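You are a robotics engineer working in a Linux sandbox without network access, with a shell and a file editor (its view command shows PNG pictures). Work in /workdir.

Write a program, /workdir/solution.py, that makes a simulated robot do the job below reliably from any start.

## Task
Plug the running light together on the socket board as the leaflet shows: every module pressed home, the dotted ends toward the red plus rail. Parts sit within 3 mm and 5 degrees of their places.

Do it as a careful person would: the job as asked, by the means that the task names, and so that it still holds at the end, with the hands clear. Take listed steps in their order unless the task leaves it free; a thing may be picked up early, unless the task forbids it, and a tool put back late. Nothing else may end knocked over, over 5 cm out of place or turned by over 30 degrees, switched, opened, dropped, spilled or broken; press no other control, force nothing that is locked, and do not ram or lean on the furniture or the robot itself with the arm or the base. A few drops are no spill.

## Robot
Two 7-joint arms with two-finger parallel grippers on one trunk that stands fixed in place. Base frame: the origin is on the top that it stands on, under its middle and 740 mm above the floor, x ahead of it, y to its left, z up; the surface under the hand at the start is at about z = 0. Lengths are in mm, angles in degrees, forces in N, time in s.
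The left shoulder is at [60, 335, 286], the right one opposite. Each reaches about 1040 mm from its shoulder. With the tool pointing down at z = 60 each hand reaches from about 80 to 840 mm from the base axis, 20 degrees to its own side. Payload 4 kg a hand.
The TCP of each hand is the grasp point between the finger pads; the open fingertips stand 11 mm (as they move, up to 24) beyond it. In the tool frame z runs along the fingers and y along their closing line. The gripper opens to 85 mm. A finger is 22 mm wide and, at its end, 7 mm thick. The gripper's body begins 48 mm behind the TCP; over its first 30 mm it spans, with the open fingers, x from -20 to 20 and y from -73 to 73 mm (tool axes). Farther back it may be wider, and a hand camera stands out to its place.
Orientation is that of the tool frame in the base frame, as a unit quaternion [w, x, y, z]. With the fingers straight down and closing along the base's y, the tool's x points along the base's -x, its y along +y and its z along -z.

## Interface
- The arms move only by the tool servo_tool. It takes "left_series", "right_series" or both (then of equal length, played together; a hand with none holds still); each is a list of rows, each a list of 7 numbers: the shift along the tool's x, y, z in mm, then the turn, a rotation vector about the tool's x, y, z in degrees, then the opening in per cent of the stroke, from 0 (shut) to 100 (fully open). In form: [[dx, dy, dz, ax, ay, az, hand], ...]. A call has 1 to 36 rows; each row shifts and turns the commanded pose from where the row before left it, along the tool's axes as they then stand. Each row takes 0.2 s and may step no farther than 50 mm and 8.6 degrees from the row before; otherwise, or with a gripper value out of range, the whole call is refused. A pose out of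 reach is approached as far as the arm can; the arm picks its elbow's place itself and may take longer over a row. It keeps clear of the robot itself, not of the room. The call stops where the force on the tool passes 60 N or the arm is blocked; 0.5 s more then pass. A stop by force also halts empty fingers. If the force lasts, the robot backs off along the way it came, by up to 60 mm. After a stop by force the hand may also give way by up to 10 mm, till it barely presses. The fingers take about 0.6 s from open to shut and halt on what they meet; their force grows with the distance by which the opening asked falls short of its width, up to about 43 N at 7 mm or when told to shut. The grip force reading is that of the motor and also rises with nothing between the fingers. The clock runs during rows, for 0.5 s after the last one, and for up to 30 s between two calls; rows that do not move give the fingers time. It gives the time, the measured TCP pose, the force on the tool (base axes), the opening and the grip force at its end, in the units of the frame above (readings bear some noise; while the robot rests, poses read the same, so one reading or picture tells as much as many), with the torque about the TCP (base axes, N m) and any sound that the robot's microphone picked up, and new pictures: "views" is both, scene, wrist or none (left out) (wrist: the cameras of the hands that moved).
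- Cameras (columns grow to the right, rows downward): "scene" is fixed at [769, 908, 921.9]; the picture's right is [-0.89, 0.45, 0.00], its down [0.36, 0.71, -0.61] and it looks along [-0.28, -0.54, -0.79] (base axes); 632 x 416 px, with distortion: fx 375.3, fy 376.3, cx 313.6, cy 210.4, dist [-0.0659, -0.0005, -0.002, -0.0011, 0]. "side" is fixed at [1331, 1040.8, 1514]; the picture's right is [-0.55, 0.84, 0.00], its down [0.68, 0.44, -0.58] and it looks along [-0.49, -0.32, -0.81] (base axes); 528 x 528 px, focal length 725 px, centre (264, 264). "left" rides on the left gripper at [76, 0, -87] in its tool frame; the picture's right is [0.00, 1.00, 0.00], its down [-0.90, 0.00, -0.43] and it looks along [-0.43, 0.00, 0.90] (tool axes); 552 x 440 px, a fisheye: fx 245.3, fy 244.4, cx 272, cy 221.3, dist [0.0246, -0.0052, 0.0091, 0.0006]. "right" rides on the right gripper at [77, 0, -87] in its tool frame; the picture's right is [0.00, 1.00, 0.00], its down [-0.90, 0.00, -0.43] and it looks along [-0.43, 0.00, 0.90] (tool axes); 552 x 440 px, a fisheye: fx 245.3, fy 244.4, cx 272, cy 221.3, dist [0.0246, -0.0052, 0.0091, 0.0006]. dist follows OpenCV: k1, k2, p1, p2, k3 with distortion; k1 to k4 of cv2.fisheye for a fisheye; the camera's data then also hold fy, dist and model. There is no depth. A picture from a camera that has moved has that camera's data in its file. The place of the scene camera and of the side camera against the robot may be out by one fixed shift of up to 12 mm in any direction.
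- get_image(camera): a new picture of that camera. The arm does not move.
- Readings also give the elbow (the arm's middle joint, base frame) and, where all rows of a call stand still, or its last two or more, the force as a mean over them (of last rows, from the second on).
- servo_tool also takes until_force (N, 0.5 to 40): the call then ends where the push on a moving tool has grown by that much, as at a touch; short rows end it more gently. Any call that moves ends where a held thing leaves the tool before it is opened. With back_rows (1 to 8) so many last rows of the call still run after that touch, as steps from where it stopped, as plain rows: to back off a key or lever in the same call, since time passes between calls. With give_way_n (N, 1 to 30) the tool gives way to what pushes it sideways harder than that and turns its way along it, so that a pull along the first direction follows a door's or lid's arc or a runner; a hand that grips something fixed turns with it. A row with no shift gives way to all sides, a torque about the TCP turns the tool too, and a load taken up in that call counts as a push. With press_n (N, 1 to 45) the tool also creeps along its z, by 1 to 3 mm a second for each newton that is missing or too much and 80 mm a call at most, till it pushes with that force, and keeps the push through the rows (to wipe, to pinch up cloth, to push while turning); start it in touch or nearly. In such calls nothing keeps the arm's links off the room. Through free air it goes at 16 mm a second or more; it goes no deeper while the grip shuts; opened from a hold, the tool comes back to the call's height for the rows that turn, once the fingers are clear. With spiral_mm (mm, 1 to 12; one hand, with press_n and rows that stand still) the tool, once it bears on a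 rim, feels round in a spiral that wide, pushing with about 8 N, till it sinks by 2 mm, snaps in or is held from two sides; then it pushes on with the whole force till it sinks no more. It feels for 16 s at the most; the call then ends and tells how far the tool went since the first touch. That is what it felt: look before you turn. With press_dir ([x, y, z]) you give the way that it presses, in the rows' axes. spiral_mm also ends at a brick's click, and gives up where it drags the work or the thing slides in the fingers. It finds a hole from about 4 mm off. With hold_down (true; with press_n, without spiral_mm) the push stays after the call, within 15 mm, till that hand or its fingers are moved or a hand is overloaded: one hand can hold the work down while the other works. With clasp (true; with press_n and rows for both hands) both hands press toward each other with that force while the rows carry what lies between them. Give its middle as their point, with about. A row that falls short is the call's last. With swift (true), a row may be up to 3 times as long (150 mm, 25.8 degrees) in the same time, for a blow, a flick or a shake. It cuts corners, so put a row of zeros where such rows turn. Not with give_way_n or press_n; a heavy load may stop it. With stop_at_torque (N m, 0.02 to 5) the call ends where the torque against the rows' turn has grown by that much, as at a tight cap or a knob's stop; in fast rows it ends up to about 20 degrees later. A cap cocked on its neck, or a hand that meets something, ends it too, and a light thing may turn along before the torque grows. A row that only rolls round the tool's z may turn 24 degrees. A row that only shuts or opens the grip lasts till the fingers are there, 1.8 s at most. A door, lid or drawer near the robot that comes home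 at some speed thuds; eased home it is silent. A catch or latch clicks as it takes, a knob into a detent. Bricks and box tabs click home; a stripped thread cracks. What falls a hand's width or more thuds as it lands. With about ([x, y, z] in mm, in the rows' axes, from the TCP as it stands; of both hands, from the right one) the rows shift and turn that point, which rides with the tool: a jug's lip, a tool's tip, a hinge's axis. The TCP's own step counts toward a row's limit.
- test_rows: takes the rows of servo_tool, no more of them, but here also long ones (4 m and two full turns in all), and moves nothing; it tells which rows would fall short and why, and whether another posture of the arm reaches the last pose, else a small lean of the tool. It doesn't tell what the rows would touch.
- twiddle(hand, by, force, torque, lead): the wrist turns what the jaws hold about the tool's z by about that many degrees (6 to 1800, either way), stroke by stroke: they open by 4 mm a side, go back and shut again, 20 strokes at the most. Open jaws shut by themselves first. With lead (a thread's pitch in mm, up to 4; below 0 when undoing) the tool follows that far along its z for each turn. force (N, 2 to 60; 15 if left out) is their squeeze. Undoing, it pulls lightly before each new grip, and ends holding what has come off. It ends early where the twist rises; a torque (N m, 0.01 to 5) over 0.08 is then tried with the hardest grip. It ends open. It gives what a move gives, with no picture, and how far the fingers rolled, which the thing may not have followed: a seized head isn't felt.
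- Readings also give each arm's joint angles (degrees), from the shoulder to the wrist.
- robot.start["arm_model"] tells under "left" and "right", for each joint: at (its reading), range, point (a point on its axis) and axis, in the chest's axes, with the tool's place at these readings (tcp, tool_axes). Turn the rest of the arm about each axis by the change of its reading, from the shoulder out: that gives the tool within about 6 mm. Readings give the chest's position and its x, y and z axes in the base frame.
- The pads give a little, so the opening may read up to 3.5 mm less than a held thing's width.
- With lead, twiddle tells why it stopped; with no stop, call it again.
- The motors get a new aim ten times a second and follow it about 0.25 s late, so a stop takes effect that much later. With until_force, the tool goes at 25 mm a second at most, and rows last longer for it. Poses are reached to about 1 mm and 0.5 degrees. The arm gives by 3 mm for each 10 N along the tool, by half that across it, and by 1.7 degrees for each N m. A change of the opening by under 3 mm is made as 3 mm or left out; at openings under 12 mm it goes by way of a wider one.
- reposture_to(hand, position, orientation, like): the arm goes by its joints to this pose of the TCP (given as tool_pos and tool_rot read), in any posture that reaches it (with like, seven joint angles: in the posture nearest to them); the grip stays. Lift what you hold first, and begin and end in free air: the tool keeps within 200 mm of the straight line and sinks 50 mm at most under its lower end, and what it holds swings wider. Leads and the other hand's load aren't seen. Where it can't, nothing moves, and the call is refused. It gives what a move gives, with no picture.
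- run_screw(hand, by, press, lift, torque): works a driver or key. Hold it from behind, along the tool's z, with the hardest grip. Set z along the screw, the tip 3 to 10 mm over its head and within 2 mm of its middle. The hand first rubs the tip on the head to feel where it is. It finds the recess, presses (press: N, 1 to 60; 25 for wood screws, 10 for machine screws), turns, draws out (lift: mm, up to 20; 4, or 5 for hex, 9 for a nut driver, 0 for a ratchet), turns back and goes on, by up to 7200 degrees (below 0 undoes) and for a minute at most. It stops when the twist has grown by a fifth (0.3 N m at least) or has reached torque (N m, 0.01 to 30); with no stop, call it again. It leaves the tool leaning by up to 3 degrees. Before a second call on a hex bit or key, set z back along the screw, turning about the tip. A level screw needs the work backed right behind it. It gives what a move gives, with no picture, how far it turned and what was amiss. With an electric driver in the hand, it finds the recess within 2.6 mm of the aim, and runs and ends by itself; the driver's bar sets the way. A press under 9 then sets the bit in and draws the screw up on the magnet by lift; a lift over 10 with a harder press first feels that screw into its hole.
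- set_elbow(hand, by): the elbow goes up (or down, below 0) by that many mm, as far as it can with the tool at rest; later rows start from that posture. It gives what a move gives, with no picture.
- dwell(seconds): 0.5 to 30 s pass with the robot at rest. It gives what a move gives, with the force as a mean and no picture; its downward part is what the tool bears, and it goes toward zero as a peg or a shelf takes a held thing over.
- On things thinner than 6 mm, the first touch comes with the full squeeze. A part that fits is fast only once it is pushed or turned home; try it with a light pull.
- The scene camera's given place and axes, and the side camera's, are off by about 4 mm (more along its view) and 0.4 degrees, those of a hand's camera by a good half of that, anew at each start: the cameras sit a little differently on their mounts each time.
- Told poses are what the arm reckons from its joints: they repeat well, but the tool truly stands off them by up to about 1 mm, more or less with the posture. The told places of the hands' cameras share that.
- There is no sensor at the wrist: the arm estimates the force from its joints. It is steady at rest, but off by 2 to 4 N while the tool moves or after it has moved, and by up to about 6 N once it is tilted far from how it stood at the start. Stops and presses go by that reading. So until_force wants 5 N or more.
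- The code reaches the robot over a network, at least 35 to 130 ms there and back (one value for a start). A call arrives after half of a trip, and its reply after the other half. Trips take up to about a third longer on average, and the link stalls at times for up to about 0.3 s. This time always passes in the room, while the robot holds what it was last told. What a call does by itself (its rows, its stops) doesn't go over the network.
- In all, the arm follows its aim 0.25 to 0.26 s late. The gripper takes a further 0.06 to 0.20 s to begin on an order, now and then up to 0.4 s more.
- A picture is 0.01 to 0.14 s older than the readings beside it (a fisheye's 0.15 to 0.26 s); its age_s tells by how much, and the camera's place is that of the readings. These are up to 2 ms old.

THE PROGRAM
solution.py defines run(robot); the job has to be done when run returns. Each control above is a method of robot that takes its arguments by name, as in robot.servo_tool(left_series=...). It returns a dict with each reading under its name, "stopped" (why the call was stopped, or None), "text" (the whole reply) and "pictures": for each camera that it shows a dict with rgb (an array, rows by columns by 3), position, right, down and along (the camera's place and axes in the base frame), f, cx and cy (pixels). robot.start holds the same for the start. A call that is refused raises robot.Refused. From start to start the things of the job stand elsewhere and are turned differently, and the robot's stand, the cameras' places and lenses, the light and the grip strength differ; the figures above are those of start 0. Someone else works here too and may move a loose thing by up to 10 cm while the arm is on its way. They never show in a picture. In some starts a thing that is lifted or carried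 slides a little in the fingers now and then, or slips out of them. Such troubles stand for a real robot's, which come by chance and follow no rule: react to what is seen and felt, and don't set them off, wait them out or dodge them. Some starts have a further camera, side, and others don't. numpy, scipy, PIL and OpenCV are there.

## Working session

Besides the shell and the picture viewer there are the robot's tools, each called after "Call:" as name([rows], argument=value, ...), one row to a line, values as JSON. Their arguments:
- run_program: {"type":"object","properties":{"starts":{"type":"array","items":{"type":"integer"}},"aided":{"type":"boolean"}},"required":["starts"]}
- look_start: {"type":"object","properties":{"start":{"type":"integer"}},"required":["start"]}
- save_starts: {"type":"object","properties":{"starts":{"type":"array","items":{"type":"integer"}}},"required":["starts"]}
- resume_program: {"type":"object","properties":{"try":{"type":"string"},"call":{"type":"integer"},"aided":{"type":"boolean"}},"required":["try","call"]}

Start 0 reads:
time: 0.0
left_tool_pos: [393.4, 504.5, 315.6]
left_tool_rot: [0.0, 0.0, 1.0, 0.0]
left_contact_force: [0.0, 0.0, 0.0]
left_moment: [0.0, 0.0, 0.0]
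left_opening: 85.2
left_grasp_force: 0.0
left_joint angles: [-3.3, 10.0, 29.6, 95.0, -5.1, 76.4, -146.3]
left_elbow: [134.9, 341.0, 700.0]
right_tool_pos: [364.7, -258.2, 244.2]
right_tool_rot: [0.001, -0.001, 1.0, -0.001]
right_contact_force: [0.0, 0.0, 0.0]
right_moment: [0.0, 0.0, 0.0]
right_opening: 85.2
right_grasp_force: 0.0
right_joint angles: [-105.2, -39.7, -76.3, 112.3, -38.9, 81.1, -140.2]
right_elbow: [122.0, -63.0, 606.0]
chest position: [0.1, 0.1, 285.7]
chest axes: [[1.0, 0.0, 0.0], [0.0, 1.0, 0.0], [0.0, 0.0, 1.0]]
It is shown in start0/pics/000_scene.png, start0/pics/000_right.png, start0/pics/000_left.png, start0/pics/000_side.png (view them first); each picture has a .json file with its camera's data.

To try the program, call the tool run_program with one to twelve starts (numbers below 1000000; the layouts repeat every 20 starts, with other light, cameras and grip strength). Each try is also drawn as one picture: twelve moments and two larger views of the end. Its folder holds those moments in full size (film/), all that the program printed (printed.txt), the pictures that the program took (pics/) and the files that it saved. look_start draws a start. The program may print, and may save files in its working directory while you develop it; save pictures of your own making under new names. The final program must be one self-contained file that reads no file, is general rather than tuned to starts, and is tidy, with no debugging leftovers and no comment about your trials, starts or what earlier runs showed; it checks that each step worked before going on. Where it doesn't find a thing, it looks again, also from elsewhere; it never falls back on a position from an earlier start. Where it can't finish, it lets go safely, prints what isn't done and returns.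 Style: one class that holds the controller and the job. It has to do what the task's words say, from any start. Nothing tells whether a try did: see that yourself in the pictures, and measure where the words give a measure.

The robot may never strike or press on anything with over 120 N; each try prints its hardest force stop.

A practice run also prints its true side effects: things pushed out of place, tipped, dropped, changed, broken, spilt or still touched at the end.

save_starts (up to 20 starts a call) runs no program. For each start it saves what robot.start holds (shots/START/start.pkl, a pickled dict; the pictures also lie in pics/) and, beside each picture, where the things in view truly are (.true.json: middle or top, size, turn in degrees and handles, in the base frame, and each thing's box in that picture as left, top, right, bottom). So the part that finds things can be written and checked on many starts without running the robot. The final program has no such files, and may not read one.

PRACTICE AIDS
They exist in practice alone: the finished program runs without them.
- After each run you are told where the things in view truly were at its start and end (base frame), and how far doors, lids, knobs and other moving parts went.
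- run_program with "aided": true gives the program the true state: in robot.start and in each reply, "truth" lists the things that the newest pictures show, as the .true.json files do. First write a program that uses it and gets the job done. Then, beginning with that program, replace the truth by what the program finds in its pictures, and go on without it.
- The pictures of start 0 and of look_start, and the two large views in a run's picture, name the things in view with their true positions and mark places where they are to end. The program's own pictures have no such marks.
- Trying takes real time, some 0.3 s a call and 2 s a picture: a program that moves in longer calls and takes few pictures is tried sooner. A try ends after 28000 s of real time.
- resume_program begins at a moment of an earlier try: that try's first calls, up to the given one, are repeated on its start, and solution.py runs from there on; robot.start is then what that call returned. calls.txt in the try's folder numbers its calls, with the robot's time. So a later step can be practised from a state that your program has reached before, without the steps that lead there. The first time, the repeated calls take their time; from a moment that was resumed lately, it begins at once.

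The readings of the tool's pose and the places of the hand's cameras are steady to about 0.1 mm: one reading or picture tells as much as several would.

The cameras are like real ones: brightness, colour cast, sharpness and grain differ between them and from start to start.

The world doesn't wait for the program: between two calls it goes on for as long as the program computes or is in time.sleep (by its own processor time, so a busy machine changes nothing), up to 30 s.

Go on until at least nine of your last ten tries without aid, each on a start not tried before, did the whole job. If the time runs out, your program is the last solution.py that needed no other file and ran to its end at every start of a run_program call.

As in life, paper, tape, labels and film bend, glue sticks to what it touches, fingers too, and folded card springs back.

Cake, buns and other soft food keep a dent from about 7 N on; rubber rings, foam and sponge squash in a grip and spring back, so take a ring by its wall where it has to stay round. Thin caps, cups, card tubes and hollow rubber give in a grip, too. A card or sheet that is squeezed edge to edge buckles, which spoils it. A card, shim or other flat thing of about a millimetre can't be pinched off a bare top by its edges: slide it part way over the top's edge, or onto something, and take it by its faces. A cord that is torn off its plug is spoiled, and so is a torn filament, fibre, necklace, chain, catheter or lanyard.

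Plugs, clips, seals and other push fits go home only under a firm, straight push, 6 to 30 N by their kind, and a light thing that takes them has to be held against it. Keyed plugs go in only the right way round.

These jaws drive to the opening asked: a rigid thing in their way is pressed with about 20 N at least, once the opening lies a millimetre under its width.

```bash
cd /workdir; ls -laR . | head -50; cat start0/pics/*.json; nproc; python3 -c "import cv2, scipy, numpy; print(cv2.__version__, scipy.__version__, numpy.__version__)"
```

```text
.:
total 16
drwxr-xr-x  4 agent agent 4096 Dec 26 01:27 .
drwxr-xr-x 22 root  root  4096 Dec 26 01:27 ..
drwxr-xr-x  2 agent agent 4096 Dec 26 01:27 pics
drwxr-xr-x  3 agent agent 4096 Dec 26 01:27 start0

./pics:
total 8
drwxr-xr-x 2 agent agent 4096 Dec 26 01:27 .
drwxr-xr-x 4 agent agent 4096 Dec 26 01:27 ..

./start0:
total 12
drwxr-xr-x 3 agent agent 4096 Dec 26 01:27 .
drwxr-xr-x 4 agent agent 4096 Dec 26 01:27 ..
drwxr-xr-x 2 agent agent 4096 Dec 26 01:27 pics

./start0/pics:
total 1512
drwxr-xr-x 2 agent agent   4096 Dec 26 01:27 .
drwxr-xr-x 3 agent agent   4096 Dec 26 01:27 ..
-rw-r--r-- 1 agent agent    269 Jan  1  1970 000_left.json
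-rw-r--r-- 1 agent agent 333346 Jan  1  1970 000_left.png
-rw-r--r-- 1 agent agent    267 Jan  1  1970 000_right.json
-rw-r--r-- 1 agent agent 360907 Jan  1  1970 000_right.png
-rw-r--r-- 1 agent agent    274 Jan  1  1970 000_scene.json
-rw-r--r-- 1 agent agent 400247 Jan  1  1970 000_scene.png
-rw-r--r-- 1 agent agent    197 Jan  1  1970 000_side.json
-rw-r--r-- 1 agent agent 421868 Jan  1  1970 000_side.png
{"position": [317.0, 504.3, 403.4], "right": [0.0013, 1.0, 0.0002], "down": [0.9015, -0.0013, 0.4329], "along": [0.4329, -0.0003, -0.9015], "f": 245.3, "cx": 272.0, "cy": 221.3, "fy": 244.4, "dist": [0.0246, -0.0052, 0.0091, 0.0006], "model": "fisheye", "age_s": 0.206}{"position": [288.2, -258.0, 330.9], "right": [0.0, 1.0, -0.0014], "down": [0.9006, 0.0006, 0.4347], "along": [0.4347, -0.0012, -0.9006], "f": 245.3, "cx": 272.0, "cy": 221.3, "fy": 244.4, "dist": [0.0246, -0.0052, 0.0091, 0.0006], "model": "fisheye", "age_s": 0.219}{"position": [769.0, 908.0, 921.9], "right": [-0.8918, 0.4524, 0.0], "down": [0.3587, 0.7072, -0.6093], "along": [-0.2756, -0.5433, -0.793], "f": 375.3, "cx": 313.6, "cy": 210.4, "fy": 376.3, "dist": [-0.0659, -0.0005, -0.002, -0.0011, 0], "model": "radial", "age_s": 0.044}{"position": [1331.0, 1040.8, 1514.0], "right": [-0.5474, 0.8369, 0.0], "down": [0.6798, 0.4447, -0.5832], "along": [-0.488, -0.3192, -0.8123], "f": 725.3, "cx": 264.0, "cy": 264.0, "age_s": 0.047}2
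4.12.0 1.16.1 2.3.5
```

View /workdir/start0/pics/000_scene.png

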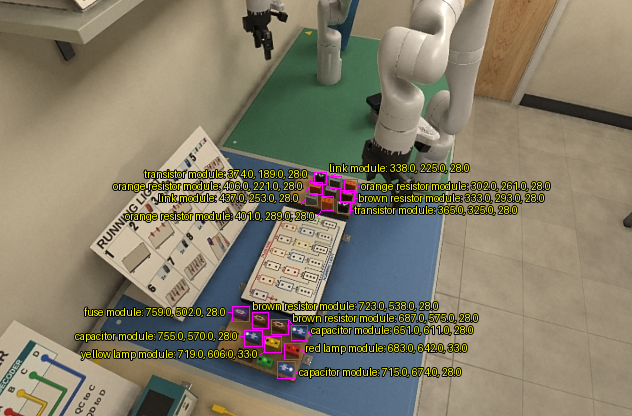

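View /workdir/start0/pics/000_right.png

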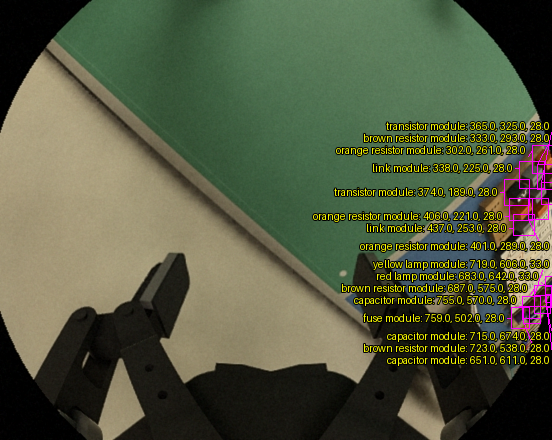

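View /workdir/start0/pics/000_left.png

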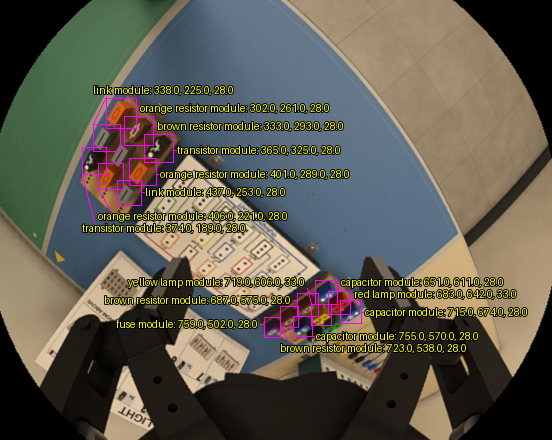

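View /workdir/start0/pics/000_side.png

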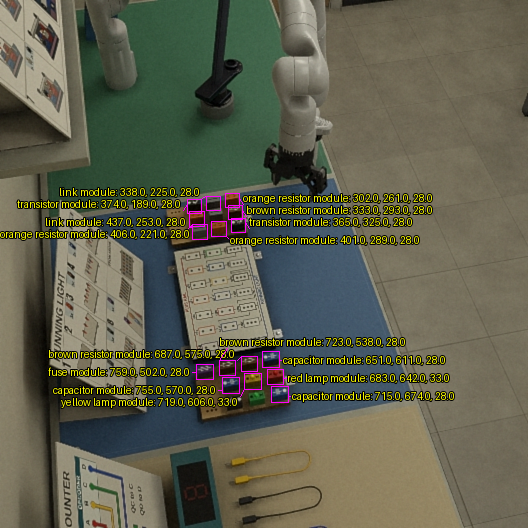

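Call:
save_starts(starts=[0,1,2,3,4,5,6,7,8,9,10,11,12,13,14,15,16,17,18,19])

```text
shots/0: start.pkl, pics/000_scene.true.json, pics/000_right.true.json, pics/000_left.true.json, pics/000_side.true.json
shots/1: start.pkl, pics/000_scene.true.json, pics/000_right.true.json, pics/000_left.true.json, pics/000_side.true.json
shots/2: start.pkl, pics/000_scene.true.json, pics/000_right.true.json, pics/000_left.true.json, pics/000_side.true.json
shots/3: start.pkl, pics/000_scene.true.json, pics/000_right.true.json, pics/000_left.true.json, pics/000_side.true.json
shots/4: start.pkl, pics/000_scene.true.json, pics/000_right.true.json, pics/000_left.true.json, pics/000_side.true.json
shots/5: start.pkl, pics/000_scene.true.json, pics/000_right.true.json, pics/000_left.true.json, pics/000_side.true.json
shots/6: start.pkl, pics/000_scene.true.json, pics/000_right.true.json, pics/000_left.true.json, pics/000_side.true.json
shots/7: start.pkl, pics/000_scene.true.json, pics/000_right.true.json, pics/000_left.true.json, pics/000_side.true.json
shots/8: start.pkl, pics/000_scene.true.json, pics/000_right.true.json, pics/000_left.true.json, pics/000_side.true.json
shots/9: start.pkl, pics/000_scene.true.json, pics/000_right.true.json, pics/000_left.true.json, pics/000_side.true.json
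shots/10: start.pkl, pics/000_scene.true.json, pics/000_right.true.json, pics/000_left.true.json, pics/000_side.true.json
shots/11: start.pkl, pics/000_scene.true.json, pics/000_right.true.json, pics/000_left.true.json, pics/000_side.true.json
shots/12: start.pkl, pics/000_scene.true.json, pics/000_right.true.json, pics/000_left.true.json, pics/000_side.true.json
shots/13: start.pkl, pics/000_scene.true.json, pics/000_right.true.json, pics/000_left.true.json, pics/000_side.true.json
shots/14: start.pkl, pics/000_scene.true.json, pics/000_right.true.json, pics/000_left.true.json, pics/000_side.true.json
shots/15: start.pkl, pics/000_scene.true.json, pics/000_right.true.json, pics/000_left.true.json, pics/000_side.true.json
shots/16: start.pkl, pics/000_scene.true.json, pics/000_right.true.json, pics/000_left.true.json, pics/000_side.true.json
shots/17: start.pkl, pics/000_scene.true.json, pics/000_right.true.json, pics/000_left.true.json, pics/000_side.true.json
shots/18: start.pkl, pics/000_scene.true.json, pics/000_right.true.json, pics/000_left.true.json, pics/000_side.true.json
shots/19: start.pkl, pics/000_scene.true.json, pics/000_right.true.json, pics/000_left.true.json, pics/000_side.true.json
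```

```bash
cd /workdir; ls shots/0 shots/0/pics; cat shots/0/pics/000_scene.true.json; echo; python3 -c "
import pickle
s=pickle.load(open('shots/0/start.pkl','rb'))
for k,v in s.items():
    if k=='pictures':
        for c,p in v.items(): print(c,{a:(b.shape if hasattr(b,'shape') and len(b.shape)>1 else b) for a,b in p.items()})
    else: print(k,':',v)
"
```

```text
shots/0:
pics
start.pkl

shots/0/pics:
000_left.json
000_left.png
000_left.true.json
000_right.json
000_right.png
000_right.true.json
000_scene.json
000_scene.png
000_scene.true.json
000_side.json
000_side.png
000_side.true.json
{"time_s": 0.0, "things": [{"name": "fuse module", "centre": [759.0, 502.0, 28.0], "size": [19.0, 35.0, 45.0], "yaw": -135.0, "tilt": 0, "foot_top_z": [5.0, 50.0], "box": [232, 306, 249, 321]}, {"name": "orange resistor module", "centre": [406.0, 221.0, 28.0], "size": [19.0, 35.0, 45.0], "yaw": -135.0, "tilt": 0, "foot_top_z": [5.0, 50.0], "box": [309, 182, 322, 194]}, {"name": "brown resistor module", "centre": [687.0, 575.0, 28.0], "size": [19.0, 35.0, 45.0], "yaw": -135.0, "tilt": 0, "foot_top_z": [5.0, 50.0], "box": [271, 319, 288, 334]}, {"name": "capacitor module", "centre": [755.0, 570.0, 28.0], "size": [19.0, 35.0, 45.0], "yaw": -135.0, "tilt": 0, "foot_top_z": [5.0, 50.0], "box": [244, 330, 262, 346]}, {"name": "red lamp module", "centre": [683.0, 642.0, 33.0], "size": [19.0, 35.0, 55.0], "yaw": 45.0, "tilt": 0, "foot_top_z": [5.0, 60.0], "box": [284, 343, 301, 359]}, {"name": "link module", "centre": [338.0, 225.0, 28.0], "size": [19.0, 35.0, 45.0], "yaw": -135.0, "tilt": 0, "foot_top_z": [5.0, 50.0], "box": [329, 176, 341, 188]}, {"name": "transistor module", "centre": [374.0, 189.0, 28.0], "size": [19.0, 35.0, 45.0], "yaw": -135.0, "tilt": 0, "foot_top_z": [5.0, 50.0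], "box": [314, 172, 326, 184]}, {"name": "orange resistor module", "centre": [401.0, 289.0, 28.0], "size": [19.0, 35.0, 45.0], "yaw": -135.0, "tilt": 0, "foot_top_z": [5.0, 50.0], "box": [321, 196, 333, 210]}, {"name": "brown resistor module", "centre": [333.0, 293.0, 28.0], "size": [19.0, 35.0, 45.0], "yaw": -135.0, "tilt": 0, "foot_top_z": [5.0, 50.0], "box": [340, 190, 354, 202]}, {"name": "capacitor module", "centre": [715.0, 674.0, 28.0], "size": [19.0, 35.0, 45.0], "yaw": 45.0, "tilt": 0, "foot_top_z": [5.0, 50.0], "box": [277, 361, 295, 378]}, {"name": "yellow lamp module", "centre": [719.0, 606.0, 33.0], "size": [19.0, 35.0, 55.0], "yaw": -135.0, "tilt": 0, "foot_top_z": [5.0, 60.0], "box": [264, 336, 281, 352]}, {"name": "link module", "centre": [437.0, 253.0, 28.0], "size": [19.0, 35.0, 45.0], "yaw": -135.0, "tilt": 0, "foot_top_z": [5.0, 50.0], "box": [305, 193, 317, 205]}, {"name": "transistor module", "centre": [365.0, 325.0, 28.0], "size": [19.0, 35.0, 45.0], "yaw": -135.0, "tilt": 0, "foot_top_z": [5.0, 50.0], "box": [337, 201, 350, 213]}, {"name": "orange resistor module", "centre": [302.0, 261.0, 28.0], "size": [19.0, 35.0, 45.0], "yaw": -135.0, "tilt": 0, "foot_top_z": [5.0, 50.0], "box": [344, 179, 357, 192]}, {"name": "brown resistor module", "centre": [723.0, 538.0, 28.0], "size": [19.0, 35.0, 45.0], "yaw": -135.0, "tilt": 0, "foot_top_z": [5.0, 50.0], "box": [252, 312, 268, 328]}, {"name": "capacitor module", "centre": [651.0, 611.0, 28.0], "size": [19.0, 35.0, 45.0], "yaw": -135.0, "tilt": 0, "foot_top_z": [5.0, 50.0], "box": [291, 325, 307, 340]}]}
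stopped : None
text : time: 0.0
left_tool_pos: [393.4, 504.5, 315.6]
left_tool_rot: [0.0, 0.0, 1.0, 0.0]
left_contact_force: [0.0, 0.0, 0.0]
left_moment: [0.0, 0.0, 0.0]
left_opening: 85.2
left_grasp_force: 0.0
left_joint angles: [-3.3, 10.0, 29.6, 95.0, -5.1, 76.4, -146.3]
left_elbow: [134.9, 341.0, 700.0]
right_tool_pos: [364.7, -258.2, 244.2]
right_tool_rot: [0.001, -0.001, 1.0, -0.001]
right_contact_force: [0.0, 0.0, 0.0]
right_moment: [0.0, 0.0, 0.0]
right_opening: 85.2
right_grasp_force: 0.0
right_joint angles: [-105.2, -39.7, -76.3, 112.3, -38.9, 81.1, -140.2]
right_elbow: [122.0, -63.0, 606.0]
chest position: [0.1, 0.1, 285.7]
chest axes: [[1.0, 0.0, 0.0], [0.0, 1.0, 0.0], [0.0, 0.0, 1.0]]
time : 0.0
left_tool_pos : [393.4, 504.5, 315.6]
left_tool_rot : [0.0, 0.0, 1.0, 0.0]
left_contact_force : [0.0, 0.0, 0.0]
left_moment : [0.0, 0.0, 0.0]
left_opening : 85.2
left_grasp_force : 0.0
left_joint angles : [-3.3, 10.0, 29.6, 95.0, -5.1, 76.4, -146.3]
left_elbow : [134.9, 341.0, 700.0]
right_tool_pos : [364.7, -258.2, 244.2]
right_tool_rot : [0.001, -0.001, 1.0, -0.001]
right_contact_force : [0.0, 0.0, 0.0]
right_moment : [0.0, 0.0, 0.0]
right_opening : 85.2
right_grasp_force : 0.0
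right_joint angles : [-105.2, -39.7, -76.3, 112.3, -38.9, 81.1, -140.2]
right_elbow : [122.0, -63.0, 606.0]
chest position : [0.1, 0.1, 285.7]
chest axes : [[1.0, 0.0, 0.0], [0.0, 1.0, 0.0], [0.0, 0.0, 1.0]]
scene {'position': array([769. , 908. , 921.9]), 'right': array([-0.8918,  0.4524,  0.    ]), 'down': array([ 0.3587,  0.7072, -0.6093]), 'along': array([-0.2756, -0.5433, -0.793 ]), 'f': 375.3, 'cx': 313.6, 'cy': 210.4, 'fy': 376.3, 'dist': array([-0.0659, -0.0005, -0.002 , -0.0011,  0.    ]), 'model': 'radial', 'age_s': 0.044, 'rgb': (416, 632, 3)}
right {'position': array([ 288.2, -258. ,  330.9]), 'right': array([ 0.    ,  1.    , -0.0014]), 'down': array([9.006e-01, 6.000e-04, 4.347e-01]), 'along': array([ 0.4347, -0.0012, -0.9006]), 'f': 245.3, 'cx': 272.0, 'cy': 221.3, 'fy': 244.4, 'dist': array([ 0.0246, -0.0052,  0.0091,  0.0006]), 'model': 'fisheye', 'age_s': 0.219, 'rgb': (440, 552, 3)}
left {'position': array([317. , 504.3, 403.4]), 'right': array([1.3e-03, 1.0e+00, 2.0e-04]), 'down': array([ 0.9015, -0.0013,  0.4329]), 'along': array([ 4.329e-01, -3.000e-04, -9.015e-01]), 'f': 245.3, 'cx': 272.0, 'cy': 221.3, 'fy': 244.4, 'dist': array([ 0.0246, -0.0052,  0.0091,  0.0006]), 'model': 'fisheye', 'age_s': 0.206, 'rgb': (440, 552, 3)}
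side {'position': array([1331. , 1040.8, 1514. ]), 'right': array([-0.5474,  0.8369,  0.    ]), 'down': array([ 0.6798,  0.4447, -0.5832]), 'along': array([-0.488 , -0.3192, -0.8123]), 'f': 725.3, 'cx': 264.0, 'cy': 264.0, 'age_s': 0.047, 'rgb': (528, 528, 3)}
arm_model : {'left': {'at': [-3.3, 9.97, 29.59, 94.97, -5.07, 76.36, -146.26], 'range': [[-175.0, 175.0], [-126.0, 126.0], [-175.0, 175.0], [2.0, 145.0], [-175.0, 175.0], [-117.0, 117.0], [-175.0, 175.0]], 'point': [[60.0, 330.0, -128.3], [59.7, 335.4, 0.0], [95.7, 343.8, 207.2], [135.5, 340.6, 413.9], [307.4, 447.6, 364.3], [393.1, 504.6, 339.4], [393.3, 504.5, 171.9]], 'axis': [[0.0, 0.0, -1.0], [-0.0576, 0.9983, 0.0], [0.1728, 0.01, 0.9849], [-0.5356, 0.8401, 0.0855], [0.8085, 0.5394, -0.2354], [-0.5551, 0.8318, -0.0004], [0.0006, -0.0001, -1.0]], 'slides': [False, False, False, False, False, False, False], 'tcp': [393.4, 504.5, 29.9], 'tool_axes': [[-1.0, 0.0003, -0.0006], [0.0003, 1.0, -0.0001], [0.0006, -0.0001, -1.0]]}, 'right': {'at': [-105.2, -39.7, -76.33, 112.26, -38.9, 81.08, -140.21], 'range': [[-175.0, 175.0], [-126.0, 126.0], [-175.0, 175.0], [2.0, 145.0], [-175.0, 175.0], [-117.0, 117.0], [-175.0, 175.0]], 'point': [[60.0, -330.0, -128.3], [54.8, -328.6, 0.0], [83.9, -197.2, 161.9], [121.8, -63.3, 319.8], [283.0, -190.8, 284.2], [363.6, -257.6, 268.1], [364.2, -257.8, 100.7]], 'axis': [[0.0, 0.0, 1.0], [0.965, -0.2621, 0.0], [-0.1675, -0.6164, -0.7694], [0.424, 0.6595, -0.6207], [-0.7602, 0.6317, 0.1518], [0.6391, 0.7691, 0.0001], [-0.0025, 0.002, 1.0]], 'slides': [False, False, False, False, False, False, False], 'tcp': [364.5, -258.1, -41.4], 'tool_axes': [[-1.0, -0.0011, -0.0025], [-0.0011, 1.0, -0.002], [0.0025, -0.002, -1.0]]}}
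```

```bash
cd /workdir; mkdir -p v; python3 -c "
import pickle,cv2,numpy as np
for cam in ['scene']:
  ims=[]
  for i in range(20):
    s=pickle.load(open(f'shots/{i}/start.pkl','rb'))
    print(i,list(s['pictures']),s['left_tool_pos'],s['right_tool_pos'],s['pictures']['scene']['position'],s['pictures']['scene']['rgb'].shape,s['pictures']['left']['rgb'].shape,s['pictures']['left']['f'])
    im=cv2.resize(s['pictures'][cam]['rgb'][:,:,::-1],(632,416)).copy()
    cv2.putText(im,str(i),(5,25),0,1,(0,0,255),2)
    ims.append(im)
  for k in range(0,20,9):
    g=ims[k:k+9]
    while len(g)<9:g.append(ims[0]*0)
    cv2.imwrite(f'v/{cam}{k}.png',np.vstack([np.hstack(g[j:j+3]) for j in (0,3,6)]))
"
```

```text
0 ['scene', 'right', 'left', 'side'] [393.4, 504.5, 315.6] [364.7, -258.2, 244.2] [769.  908.  921.9] (416, 632, 3) (440, 552, 3) 245.3
1 ['scene', 'right', 'left', 'side'] [389.9, 579.8, 304.5] [364.1, -257.6, 244.3] [696.3 990.7 873. ] (416, 632, 3) (440, 552, 3) 245.3
2 ['scene', 'right', 'left', 'side'] [396.0, 526.8, 323.6] [363.9, -257.6, 244.4] [ 657.5 1093.6  766.3] (416, 632, 3) (440, 552, 3) 245.3
3 ['scene', 'right', 'left', 'side'] [406.9, 610.5, 334.6] [364.1, -257.8, 244.3] [ 890.6 1051.8  687.4] (416, 632, 3) (440, 552, 3) 245.3
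4 ['scene', 'right', 'left', 'side'] [494.5, 527.8, 283.7] [363.6, -257.7, 244.2] [ 662.1 1267.4 1110.3] (416, 632, 3) (440, 552, 3) 245.3
5 ['scene', 'right', 'left', 'side'] [476.2, 520.7, 288.4] [364.9, -257.5, 244.7] [903.8 971.6 782.4] (416, 632, 3) (440, 552, 3) 245.3
6 ['scene', 'right', 'left', 'side'] [381.7, 525.6, 323.1] [363.6, -257.6, 244.3] [ 544.7 1067.4  829.3] (416, 632, 3) (440, 552, 3) 245.3
7 ['scene', 'right', 'left', 'side'] [437.3, 611.9, 257.2] [364.1, -257.9, 244.7] [ 752.7 1111.   695.8] (416, 632, 3) (440, 552, 3) 245.3
8 ['scene', 'right', 'left', 'side'] [412.3, 610.0, 281.5] [364.2, -257.6, 244.4] [ 948.  1103.7 1158.8] (416, 632, 3) (440, 552, 3) 245.3
9 ['scene', 'right', 'left', 'side'] [447.1, 505.0, 331.5] [363.8, -257.8, 244.1] [ 429.  1450.3  902.3] (416, 632, 3) (440, 552, 3) 245.3
10 ['scene', 'right', 'left', 'side'] [471.0, 615.1, 249.4] [364.3, -257.4, 244.3] [727.9 976.7 876. ] (416, 632, 3) (440, 552, 3) 245.3
11 ['scene', 'right', 'left', 'side'] [504.6, 538.8, 266.2] [364.4, -257.4, 244.4] [1097.7  673.   862.1] (416, 632, 3) (440, 552, 3) 245.3
12 ['scene', 'right', 'left', 'side'] [457.0, 539.7, 318.3] [364.3, -257.4, 244.2] [ 286.7 1224.5 1160.8] (416, 632, 3) (440, 552, 3) 245.3
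13 ['scene', 'right', 'left', 'side'] [431.9, 616.1, 274.3] [363.6, -257.3, 244.4] [803.8 967.5 851.5] (416, 632, 3) (440, 552, 3) 245.3
14 ['scene', 'right', 'left', 'side'] [434.2, 534.5, 346.1] [364.1, -257.4, 244.5] [ 350.6 1253.5 1139.4] (416, 632, 3) (440, 552, 3) 245.3
15 ['scene', 'right', 'left', 'side'] [450.3, 492.1, 289.8] [364.1, -257.6, 244.3] [438.3 952.  950.8] (416, 632, 3) (440, 552, 3) 245.3
16 ['scene', 'right', 'left', 'side'] [429.2, 617.3, 306.0] [364.0, -257.4, 244.4] [ 850.6 1180.8 1135.8] (416, 632, 3) (440, 552, 3) 245.3
17 ['scene', 'right', 'left', 'side'] [434.6, 614.2, 291.3] [363.7, -257.0, 244.4] [-271.2 -252.1 1189. ] (416, 632, 3) (440, 552, 3) 245.3
18 ['scene', 'right', 'left', 'side'] [440.6, 609.7, 243.6] [364.6, -257.7, 244.4] [663.8 982.  893.3] (416, 632, 3) (440, 552, 3) 245.3
19 ['scene', 'right', 'left', 'side'] [453.8, 599.8, 279.5] [364.1, -257.9, 244.6] [720.5 939.6 912.4] (416, 632, 3) (440, 552, 3) 245.3
```

View /workdir/v/scene0.png

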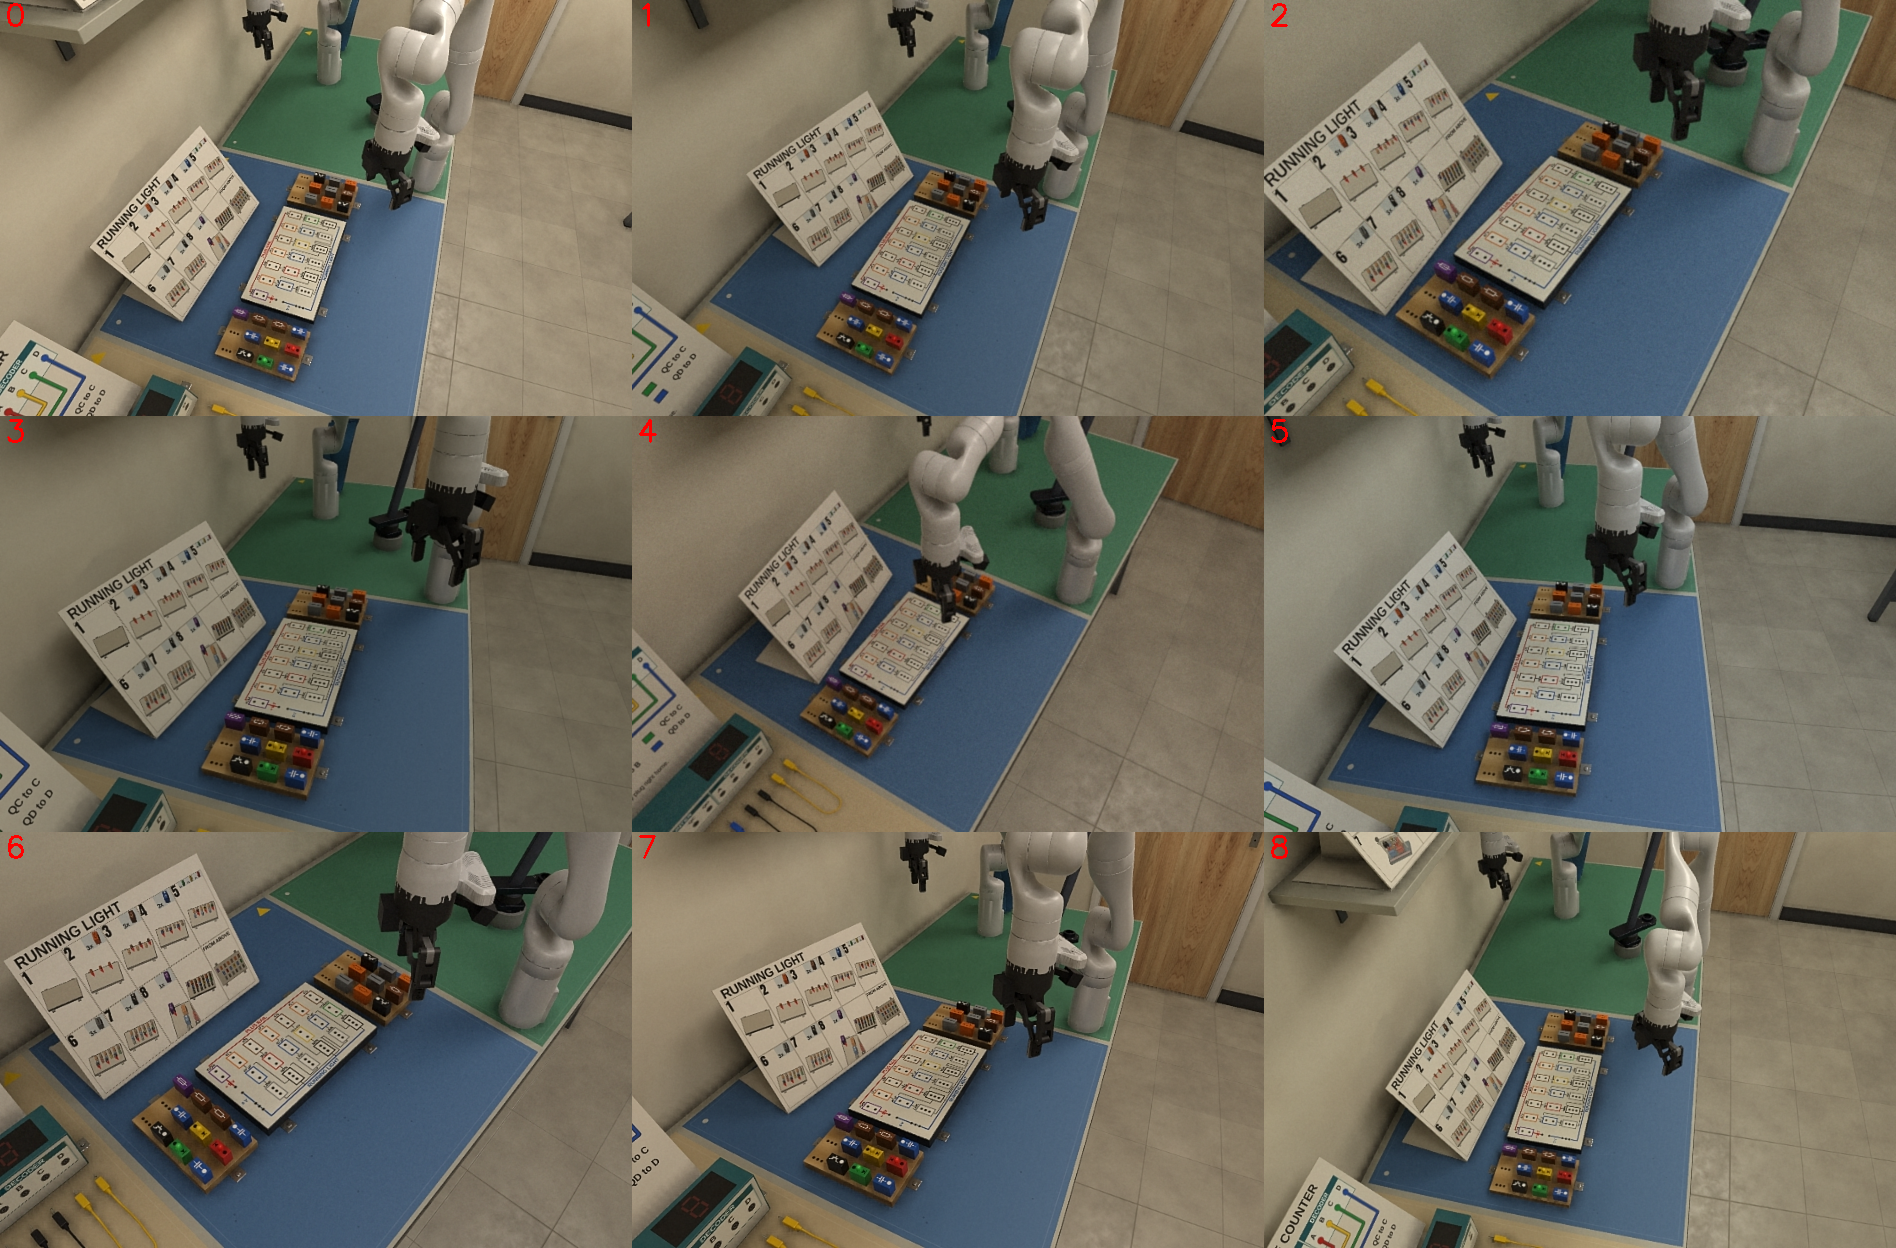

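View /workdir/v/scene9.png

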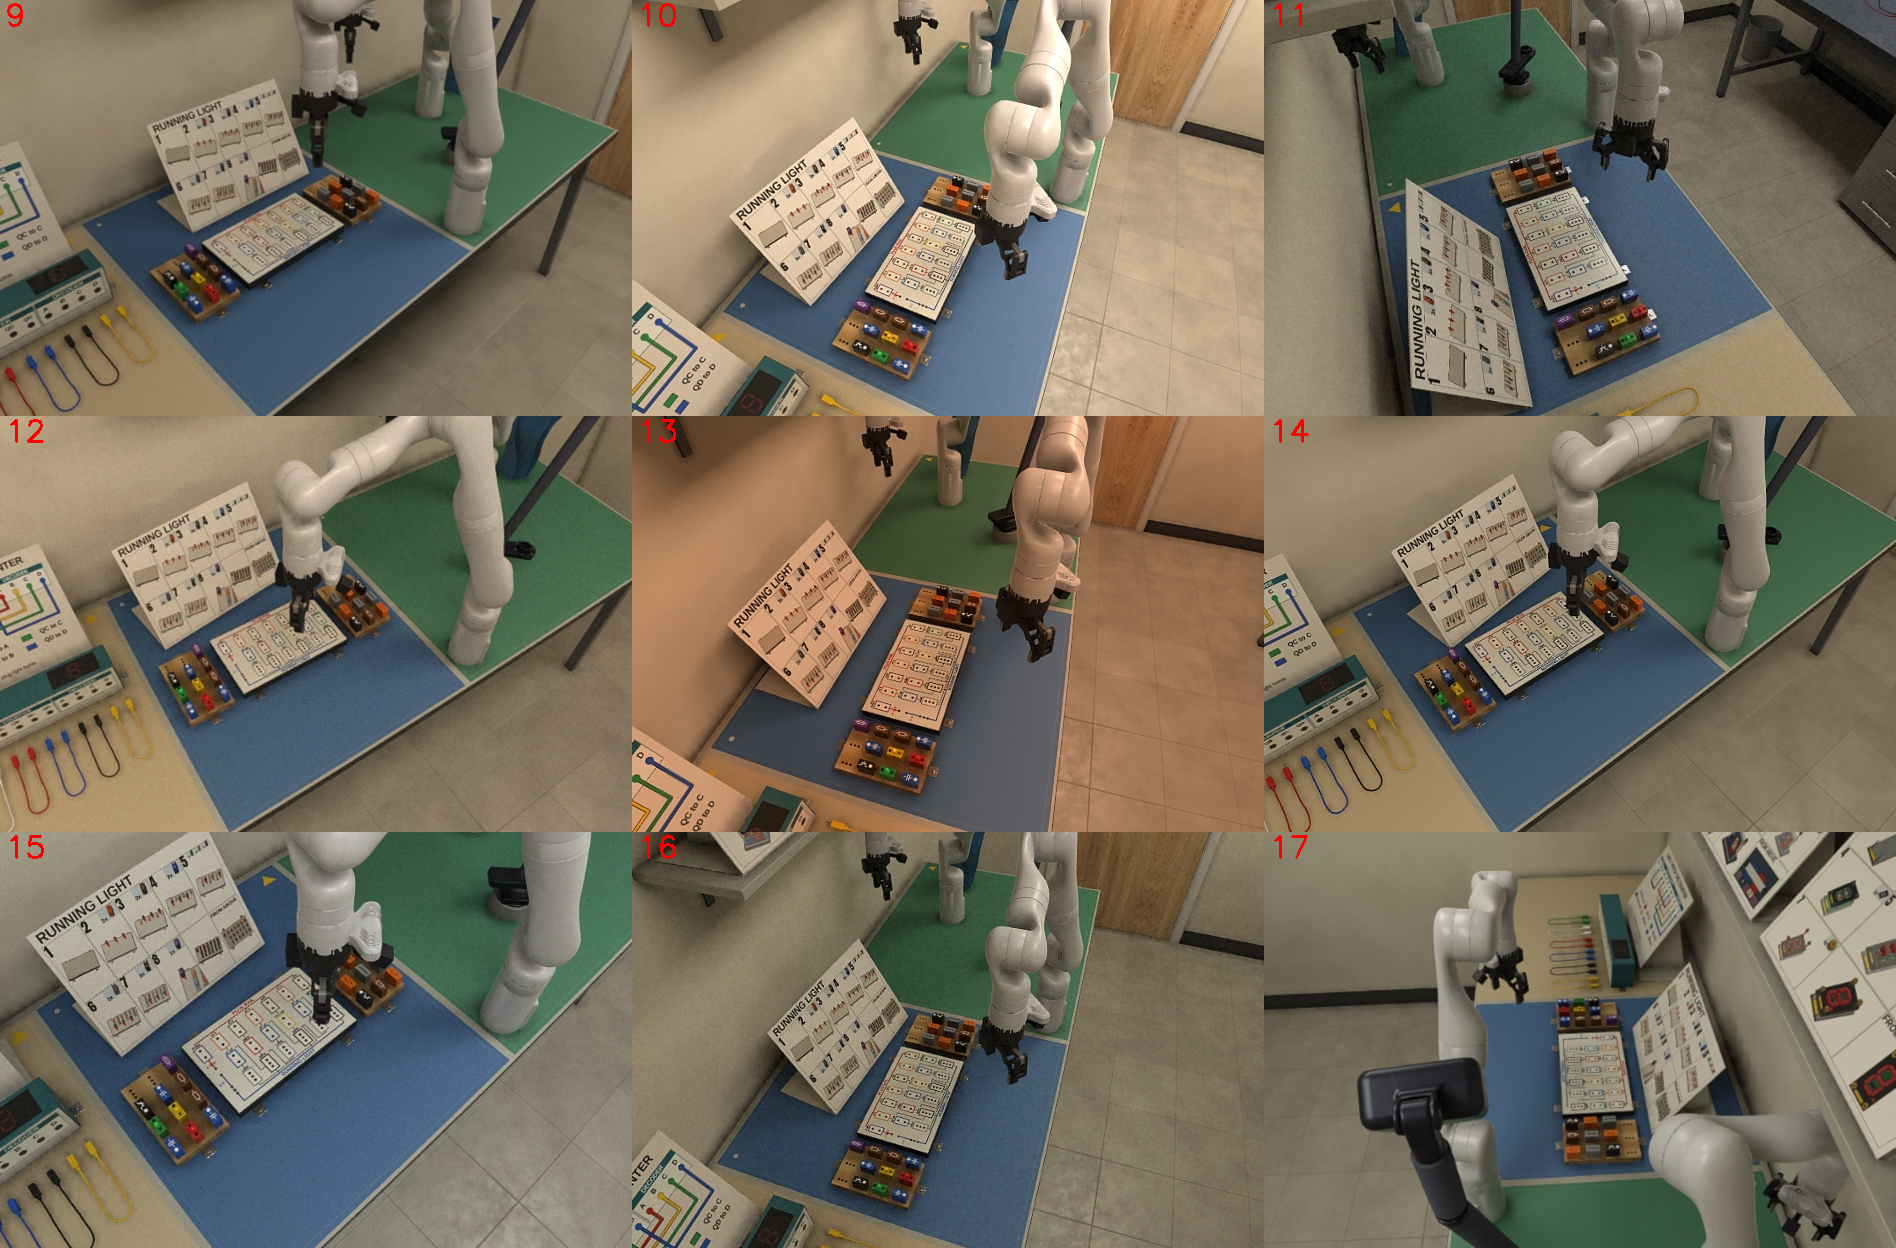

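```bash
cd /workdir; python3 -c "
import json,glob
for i in range(20):
    T={}
    for f in glob.glob(f'shots/{i}/pics/*.true.json'):
        for t in json.load(open(f))['things']:
            T[(t['name'],tuple(t['centre']))]=t
    print('---',i,len(T))
    if i<4:
      for k in sorted(T,key=lambda k:k[1][1]): t=T[k]; print(t['name'],t['centre'],t['size'],t['yaw'],t['foot_top_z'])
    else:
      print([(T[k]['name'][:3],T[k]['centre'][:2],T[k]['yaw']) for k in sorted(T,key=lambda k:k[1][1]) if k[0][:3] in('fus','red','lin','gre','yel')])
"
python3 -c "
import cv2
im=cv2.imread('shots/6/pics/000_scene.png'); cv2.imwrite('v/a.png',cv2.resize(im[10:380,0:430],None,fx=3.5,fy=3.5,interpolation=cv2.INTER_CUBIC))"
```

```text
--- 0 16
transistor module [374.0, 189.0, 28.0] [19.0, 35.0, 45.0] -135.0 [5.0, 50.0]
orange resistor module [406.0, 221.0, 28.0] [19.0, 35.0, 45.0] -135.0 [5.0, 50.0]
link module [338.0, 225.0, 28.0] [19.0, 35.0, 45.0] -135.0 [5.0, 50.0]
link module [437.0, 253.0, 28.0] [19.0, 35.0, 45.0] -135.0 [5.0, 50.0]
orange resistor module [302.0, 261.0, 28.0] [19.0, 35.0, 45.0] -135.0 [5.0, 50.0]
orange resistor module [401.0, 289.0, 28.0] [19.0, 35.0, 45.0] -135.0 [5.0, 50.0]
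brown resistor module [333.0, 293.0, 28.0] [19.0, 35.0, 45.0] -135.0 [5.0, 50.0]
transistor module [365.0, 325.0, 28.0] [19.0, 35.0, 45.0] -135.0 [5.0, 50.0]
fuse module [759.0, 502.0, 28.0] [19.0, 35.0, 45.0] -135.0 [5.0, 50.0]
brown resistor module [723.0, 538.0, 28.0] [19.0, 35.0, 45.0] -135.0 [5.0, 50.0]
capacitor module [755.0, 570.0, 28.0] [19.0, 35.0, 45.0] -135.0 [5.0, 50.0]
brown resistor module [687.0, 575.0, 28.0] [19.0, 35.0, 45.0] -135.0 [5.0, 50.0]
yellow lamp module [719.0, 606.0, 33.0] [19.0, 35.0, 55.0] -135.0 [5.0, 60.0]
capacitor module [651.0, 611.0, 28.0] [19.0, 35.0, 45.0] -135.0 [5.0, 50.0]
red lamp module [683.0, 642.0, 33.0] [19.0, 35.0, 55.0] 45.0 [5.0, 60.0]
capacitor module [715.0, 674.0, 28.0] [19.0, 35.0, 45.0] 45.0 [5.0, 50.0]
--- 1 16
transistor module [374.0, 189.0, 28.0] [19.0, 35.0, 45.0] -135.0 [5.0, 50.0]
orange resistor module [406.0, 221.0, 28.0] [19.0, 35.0, 45.0] -135.0 [5.0, 50.0]
link module [338.0, 225.0, 28.0] [19.0, 35.0, 45.0] -135.0 [5.0, 50.0]
link module [437.0, 253.0, 28.0] [19.0, 35.0, 45.0] -135.0 [5.0, 50.0]
orange resistor module [302.0, 261.0, 28.0] [19.0, 35.0, 45.0] -135.0 [5.0, 50.0]
orange resistor module [401.0, 289.0, 28.0] [19.0, 35.0, 45.0] -135.0 [5.0, 50.0]
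brown resistor module [333.0, 293.0, 28.0] [19.0, 35.0, 45.0] -135.0 [5.0, 50.0]
transistor module [365.0, 325.0, 28.0] [19.0, 35.0, 45.0] -135.0 [5.0, 50.0]
fuse module [759.0, 502.0, 28.0] [19.0, 35.0, 45.0] -135.0 [5.0, 50.0]
brown resistor module [723.0, 538.0, 28.0] [19.0, 35.0, 45.0] -135.0 [5.0, 50.0]
capacitor module [755.0, 570.0, 28.0] [19.0, 35.0, 45.0] -135.0 [5.0, 50.0]
brown resistor module [687.0, 575.0, 28.0] [19.0, 35.0, 45.0] -135.0 [5.0, 50.0]
yellow lamp module [719.0, 606.0, 33.0] [19.0, 35.0, 55.0] -135.0 [5.0, 60.0]
capacitor module [651.0, 611.0, 28.0] [19.0, 35.0, 45.0] -135.0 [5.0, 50.0]
red lamp module [683.0, 642.0, 33.0] [19.0, 35.0, 55.0] 45.0 [5.0, 60.0]
capacitor module [715.0, 674.0, 28.0] [19.0, 35.0, 45.0] 45.0 [5.0, 50.0]
--- 2 16
transistor module [374.0, 189.0, 28.0] [19.0, 35.0, 45.0] -135.0 [5.0, 50.0]
orange resistor module [406.0, 221.0, 28.0] [19.0, 35.0, 45.0] -135.0 [5.0, 50.0]
link module [338.0, 225.0, 28.0] [19.0, 35.0, 45.0] -135.0 [5.0, 50.0]
link module [437.0, 253.0, 28.0] [19.0, 35.0, 45.0] -135.0 [5.0, 50.0]
orange resistor module [302.0, 261.0, 28.0] [19.0, 35.0, 45.0] -135.0 [5.0, 50.0]
orange resistor module [401.0, 289.0, 28.0] [19.0, 35.0, 45.0] -135.0 [5.0, 50.0]
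brown resistor module [333.0, 293.0, 28.0] [19.0, 35.0, 45.0] -135.0 [5.0, 50.0]
transistor module [365.0, 325.0, 28.0] [19.0, 35.0, 45.0] -135.0 [5.0, 50.0]
fuse module [759.0, 502.0, 28.0] [19.0, 35.0, 45.0] -135.0 [5.0, 50.0]
brown resistor module [723.0, 538.0, 28.0] [19.0, 35.0, 45.0] -135.0 [5.0, 50.0]
capacitor module [755.0, 570.0, 28.0] [19.0, 35.0, 45.0] -135.0 [5.0, 50.0]
brown resistor module [687.0, 575.0, 28.0] [19.0, 35.0, 45.0] -135.0 [5.0, 50.0]
yellow lamp module [719.0, 606.0, 33.0] [19.0, 35.0, 55.0] -135.0 [5.0, 60.0]
capacitor module [651.0, 611.0, 28.0] [19.0, 35.0, 45.0] -135.0 [5.0, 50.0]
red lamp module [683.0, 642.0, 33.0] [19.0, 35.0, 55.0] 45.0 [5.0, 60.0]
capacitor module [715.0, 674.0, 28.0] [19.0, 35.0, 45.0] 45.0 [5.0, 50.0]
--- 3 16
transistor module [374.0, 189.0, 28.0] [19.0, 35.0, 45.0] -135.0 [5.0, 50.0]
orange resistor module [406.0, 221.0, 28.0] [19.0, 35.0, 45.0] -135.0 [5.0, 50.0]
link module [338.0, 225.0, 28.0] [19.0, 35.0, 45.0] -135.0 [5.0, 50.0]
link module [437.0, 253.0, 28.0] [19.0, 35.0, 45.0] -135.0 [5.0, 50.0]
orange resistor module [302.0, 261.0, 28.0] [19.0, 35.0, 45.0] -135.0 [5.0, 50.0]
orange resistor module [401.0, 289.0, 28.0] [19.0, 35.0, 45.0] -135.0 [5.0, 50.0]
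brown resistor module [333.0, 293.0, 28.0] [19.0, 35.0, 45.0] -135.0 [5.0, 50.0]
transistor module [365.0, 325.0, 28.0] [19.0, 35.0, 45.0] -135.0 [5.0, 50.0]
fuse module [759.0, 502.0, 28.0] [19.0, 35.0, 45.0] -135.0 [5.0, 50.0]
brown resistor module [723.0, 538.0, 28.0] [19.0, 35.0, 45.0] -135.0 [5.0, 50.0]
capacitor module [755.0, 570.0, 28.0] [19.0, 35.0, 45.0] -135.0 [5.0, 50.0]
brown resistor module [687.0, 575.0, 28.0] [19.0, 35.0, 45.0] -135.0 [5.0, 50.0]
yellow lamp module [719.0, 606.0, 33.0] [19.0, 35.0, 55.0] -135.0 [5.0, 60.0]
capacitor module [651.0, 611.0, 28.0] [19.0, 35.0, 45.0] -135.0 [5.0, 50.0]
red lamp module [683.0, 642.0, 33.0] [19.0, 35.0, 55.0] 45.0 [5.0, 60.0]
capacitor module [715.0, 674.0, 28.0] [19.0, 35.0, 45.0] 45.0 [5.0, 50.0]
--- 4 16
[('lin', [338.0, 225.0], -135.0), ('lin', [437.0, 253.0], -135.0), ('fus', [759.0, 502.0], -135.0), ('yel', [719.0, 606.0], -135.0), ('red', [683.0, 642.0], 45.0)]
--- 5 16
[('lin', [338.0, 225.0], -135.0), ('lin', [437.0, 253.0], -135.0), ('fus', [759.0, 502.0], -135.0), ('yel', [719.0, 606.0], -135.0), ('red', [683.0, 642.0], 45.0)]
--- 6 16
[('lin', [338.0, 225.0], -135.0), ('lin', [437.0, 253.0], -135.0), ('fus', [759.0, 502.0], -135.0), ('yel', [719.0, 606.0], -135.0), ('red', [683.0, 642.0], 45.0)]
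--- 7 16
[('lin', [338.0, 225.0], -135.0), ('lin', [437.0, 253.0], -135.0), ('fus', [759.0, 502.0], -135.0), ('yel', [719.0, 606.0], -135.0), ('red', [683.0, 642.0], 45.0)]
--- 8 16
[('lin', [338.0, 225.0], -135.0), ('lin', [437.0, 253.0], -135.0), ('fus', [759.0, 502.0], -135.0), ('yel', [719.0, 606.0], -135.0), ('red', [683.0, 642.0], 45.0)]
--- 9 16
[('lin', [338.0, 225.0], -135.0), ('lin', [437.0, 253.0], -135.0), ('fus', [759.0, 502.0], -135.0), ('yel', [719.0, 606.0], -135.0), ('red', [683.0, 642.0], 45.0)]
--- 10 16
[('lin', [338.0, 225.0], -135.0), ('lin', [437.0, 253.0], -135.0), ('fus', [759.0, 502.0], -135.0), ('yel', [719.0, 606.0], -135.0), ('red', [683.0, 642.0], 45.0)]
--- 11 16
[('lin', [338.0, 225.0], -135.0), ('lin', [437.0, 253.0], -135.0), ('fus', [759.0, 502.0], -135.0), ('yel', [719.0, 606.0], -135.0), ('red', [683.0, 642.0], 45.0)]
--- 12 16
[('lin', [338.0, 225.0], -135.0), ('lin', [437.0, 253.0], -135.0), ('fus', [759.0, 502.0], -135.0), ('yel', [719.0, 606.0], -135.0), ('red', [683.0, 642.0], 45.0)]
--- 13 16
[('lin', [338.0, 225.0], -135.0), ('lin', [437.0, 253.0], -135.0), ('fus', [759.0, 502.0], -135.0), ('yel', [719.0, 606.0], -135.0), ('red', [683.0, 642.0], 45.0)]
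--- 14 16
[('lin', [338.0, 225.0], -135.0), ('lin', [437.0, 253.0], -135.0), ('fus', [759.0, 502.0], -135.0), ('yel', [719.0, 606.0], -135.0), ('red', [683.0, 642.0], 45.0)]
--- 15 16
[('lin', [338.0, 225.0], -135.0), ('lin', [437.0, 253.0], -135.0), ('fus', [759.0, 502.0], -135.0), ('yel', [719.0, 606.0], -135.0), ('red', [683.0, 642.0], 45.0)]
--- 16 16
[('lin', [338.0, 225.0], -135.0), ('lin', [437.0, 253.0], -135.0), ('fus', [759.0, 502.0], -135.0), ('yel', [719.0, 606.0], -135.0), ('red', [683.0, 642.0], 45.0)]
--- 17 16
[('lin', [338.0, 225.0], -135.0), ('lin', [437.0, 253.0], -135.0), ('fus', [759.0, 502.0], -135.0), ('yel', [719.0, 606.0], -135.0), ('red', [683.0, 642.0], 45.0)]
--- 18 16
[('lin', [338.0, 225.0], -135.0), ('lin', [437.0, 253.0], -135.0), ('fus', [759.0, 502.0], -135.0), ('yel', [719.0, 606.0], -135.0), ('red', [683.0, 642.0], 45.0)]
--- 19 16
[('lin', [338.0, 225.0], -135.0), ('lin', [437.0, 253.0], -135.0), ('fus', [759.0, 502.0], -135.0), ('yel', [719.0, 606.0], -135.0), ('red', [683.0, 642.0], 45.0)]
```

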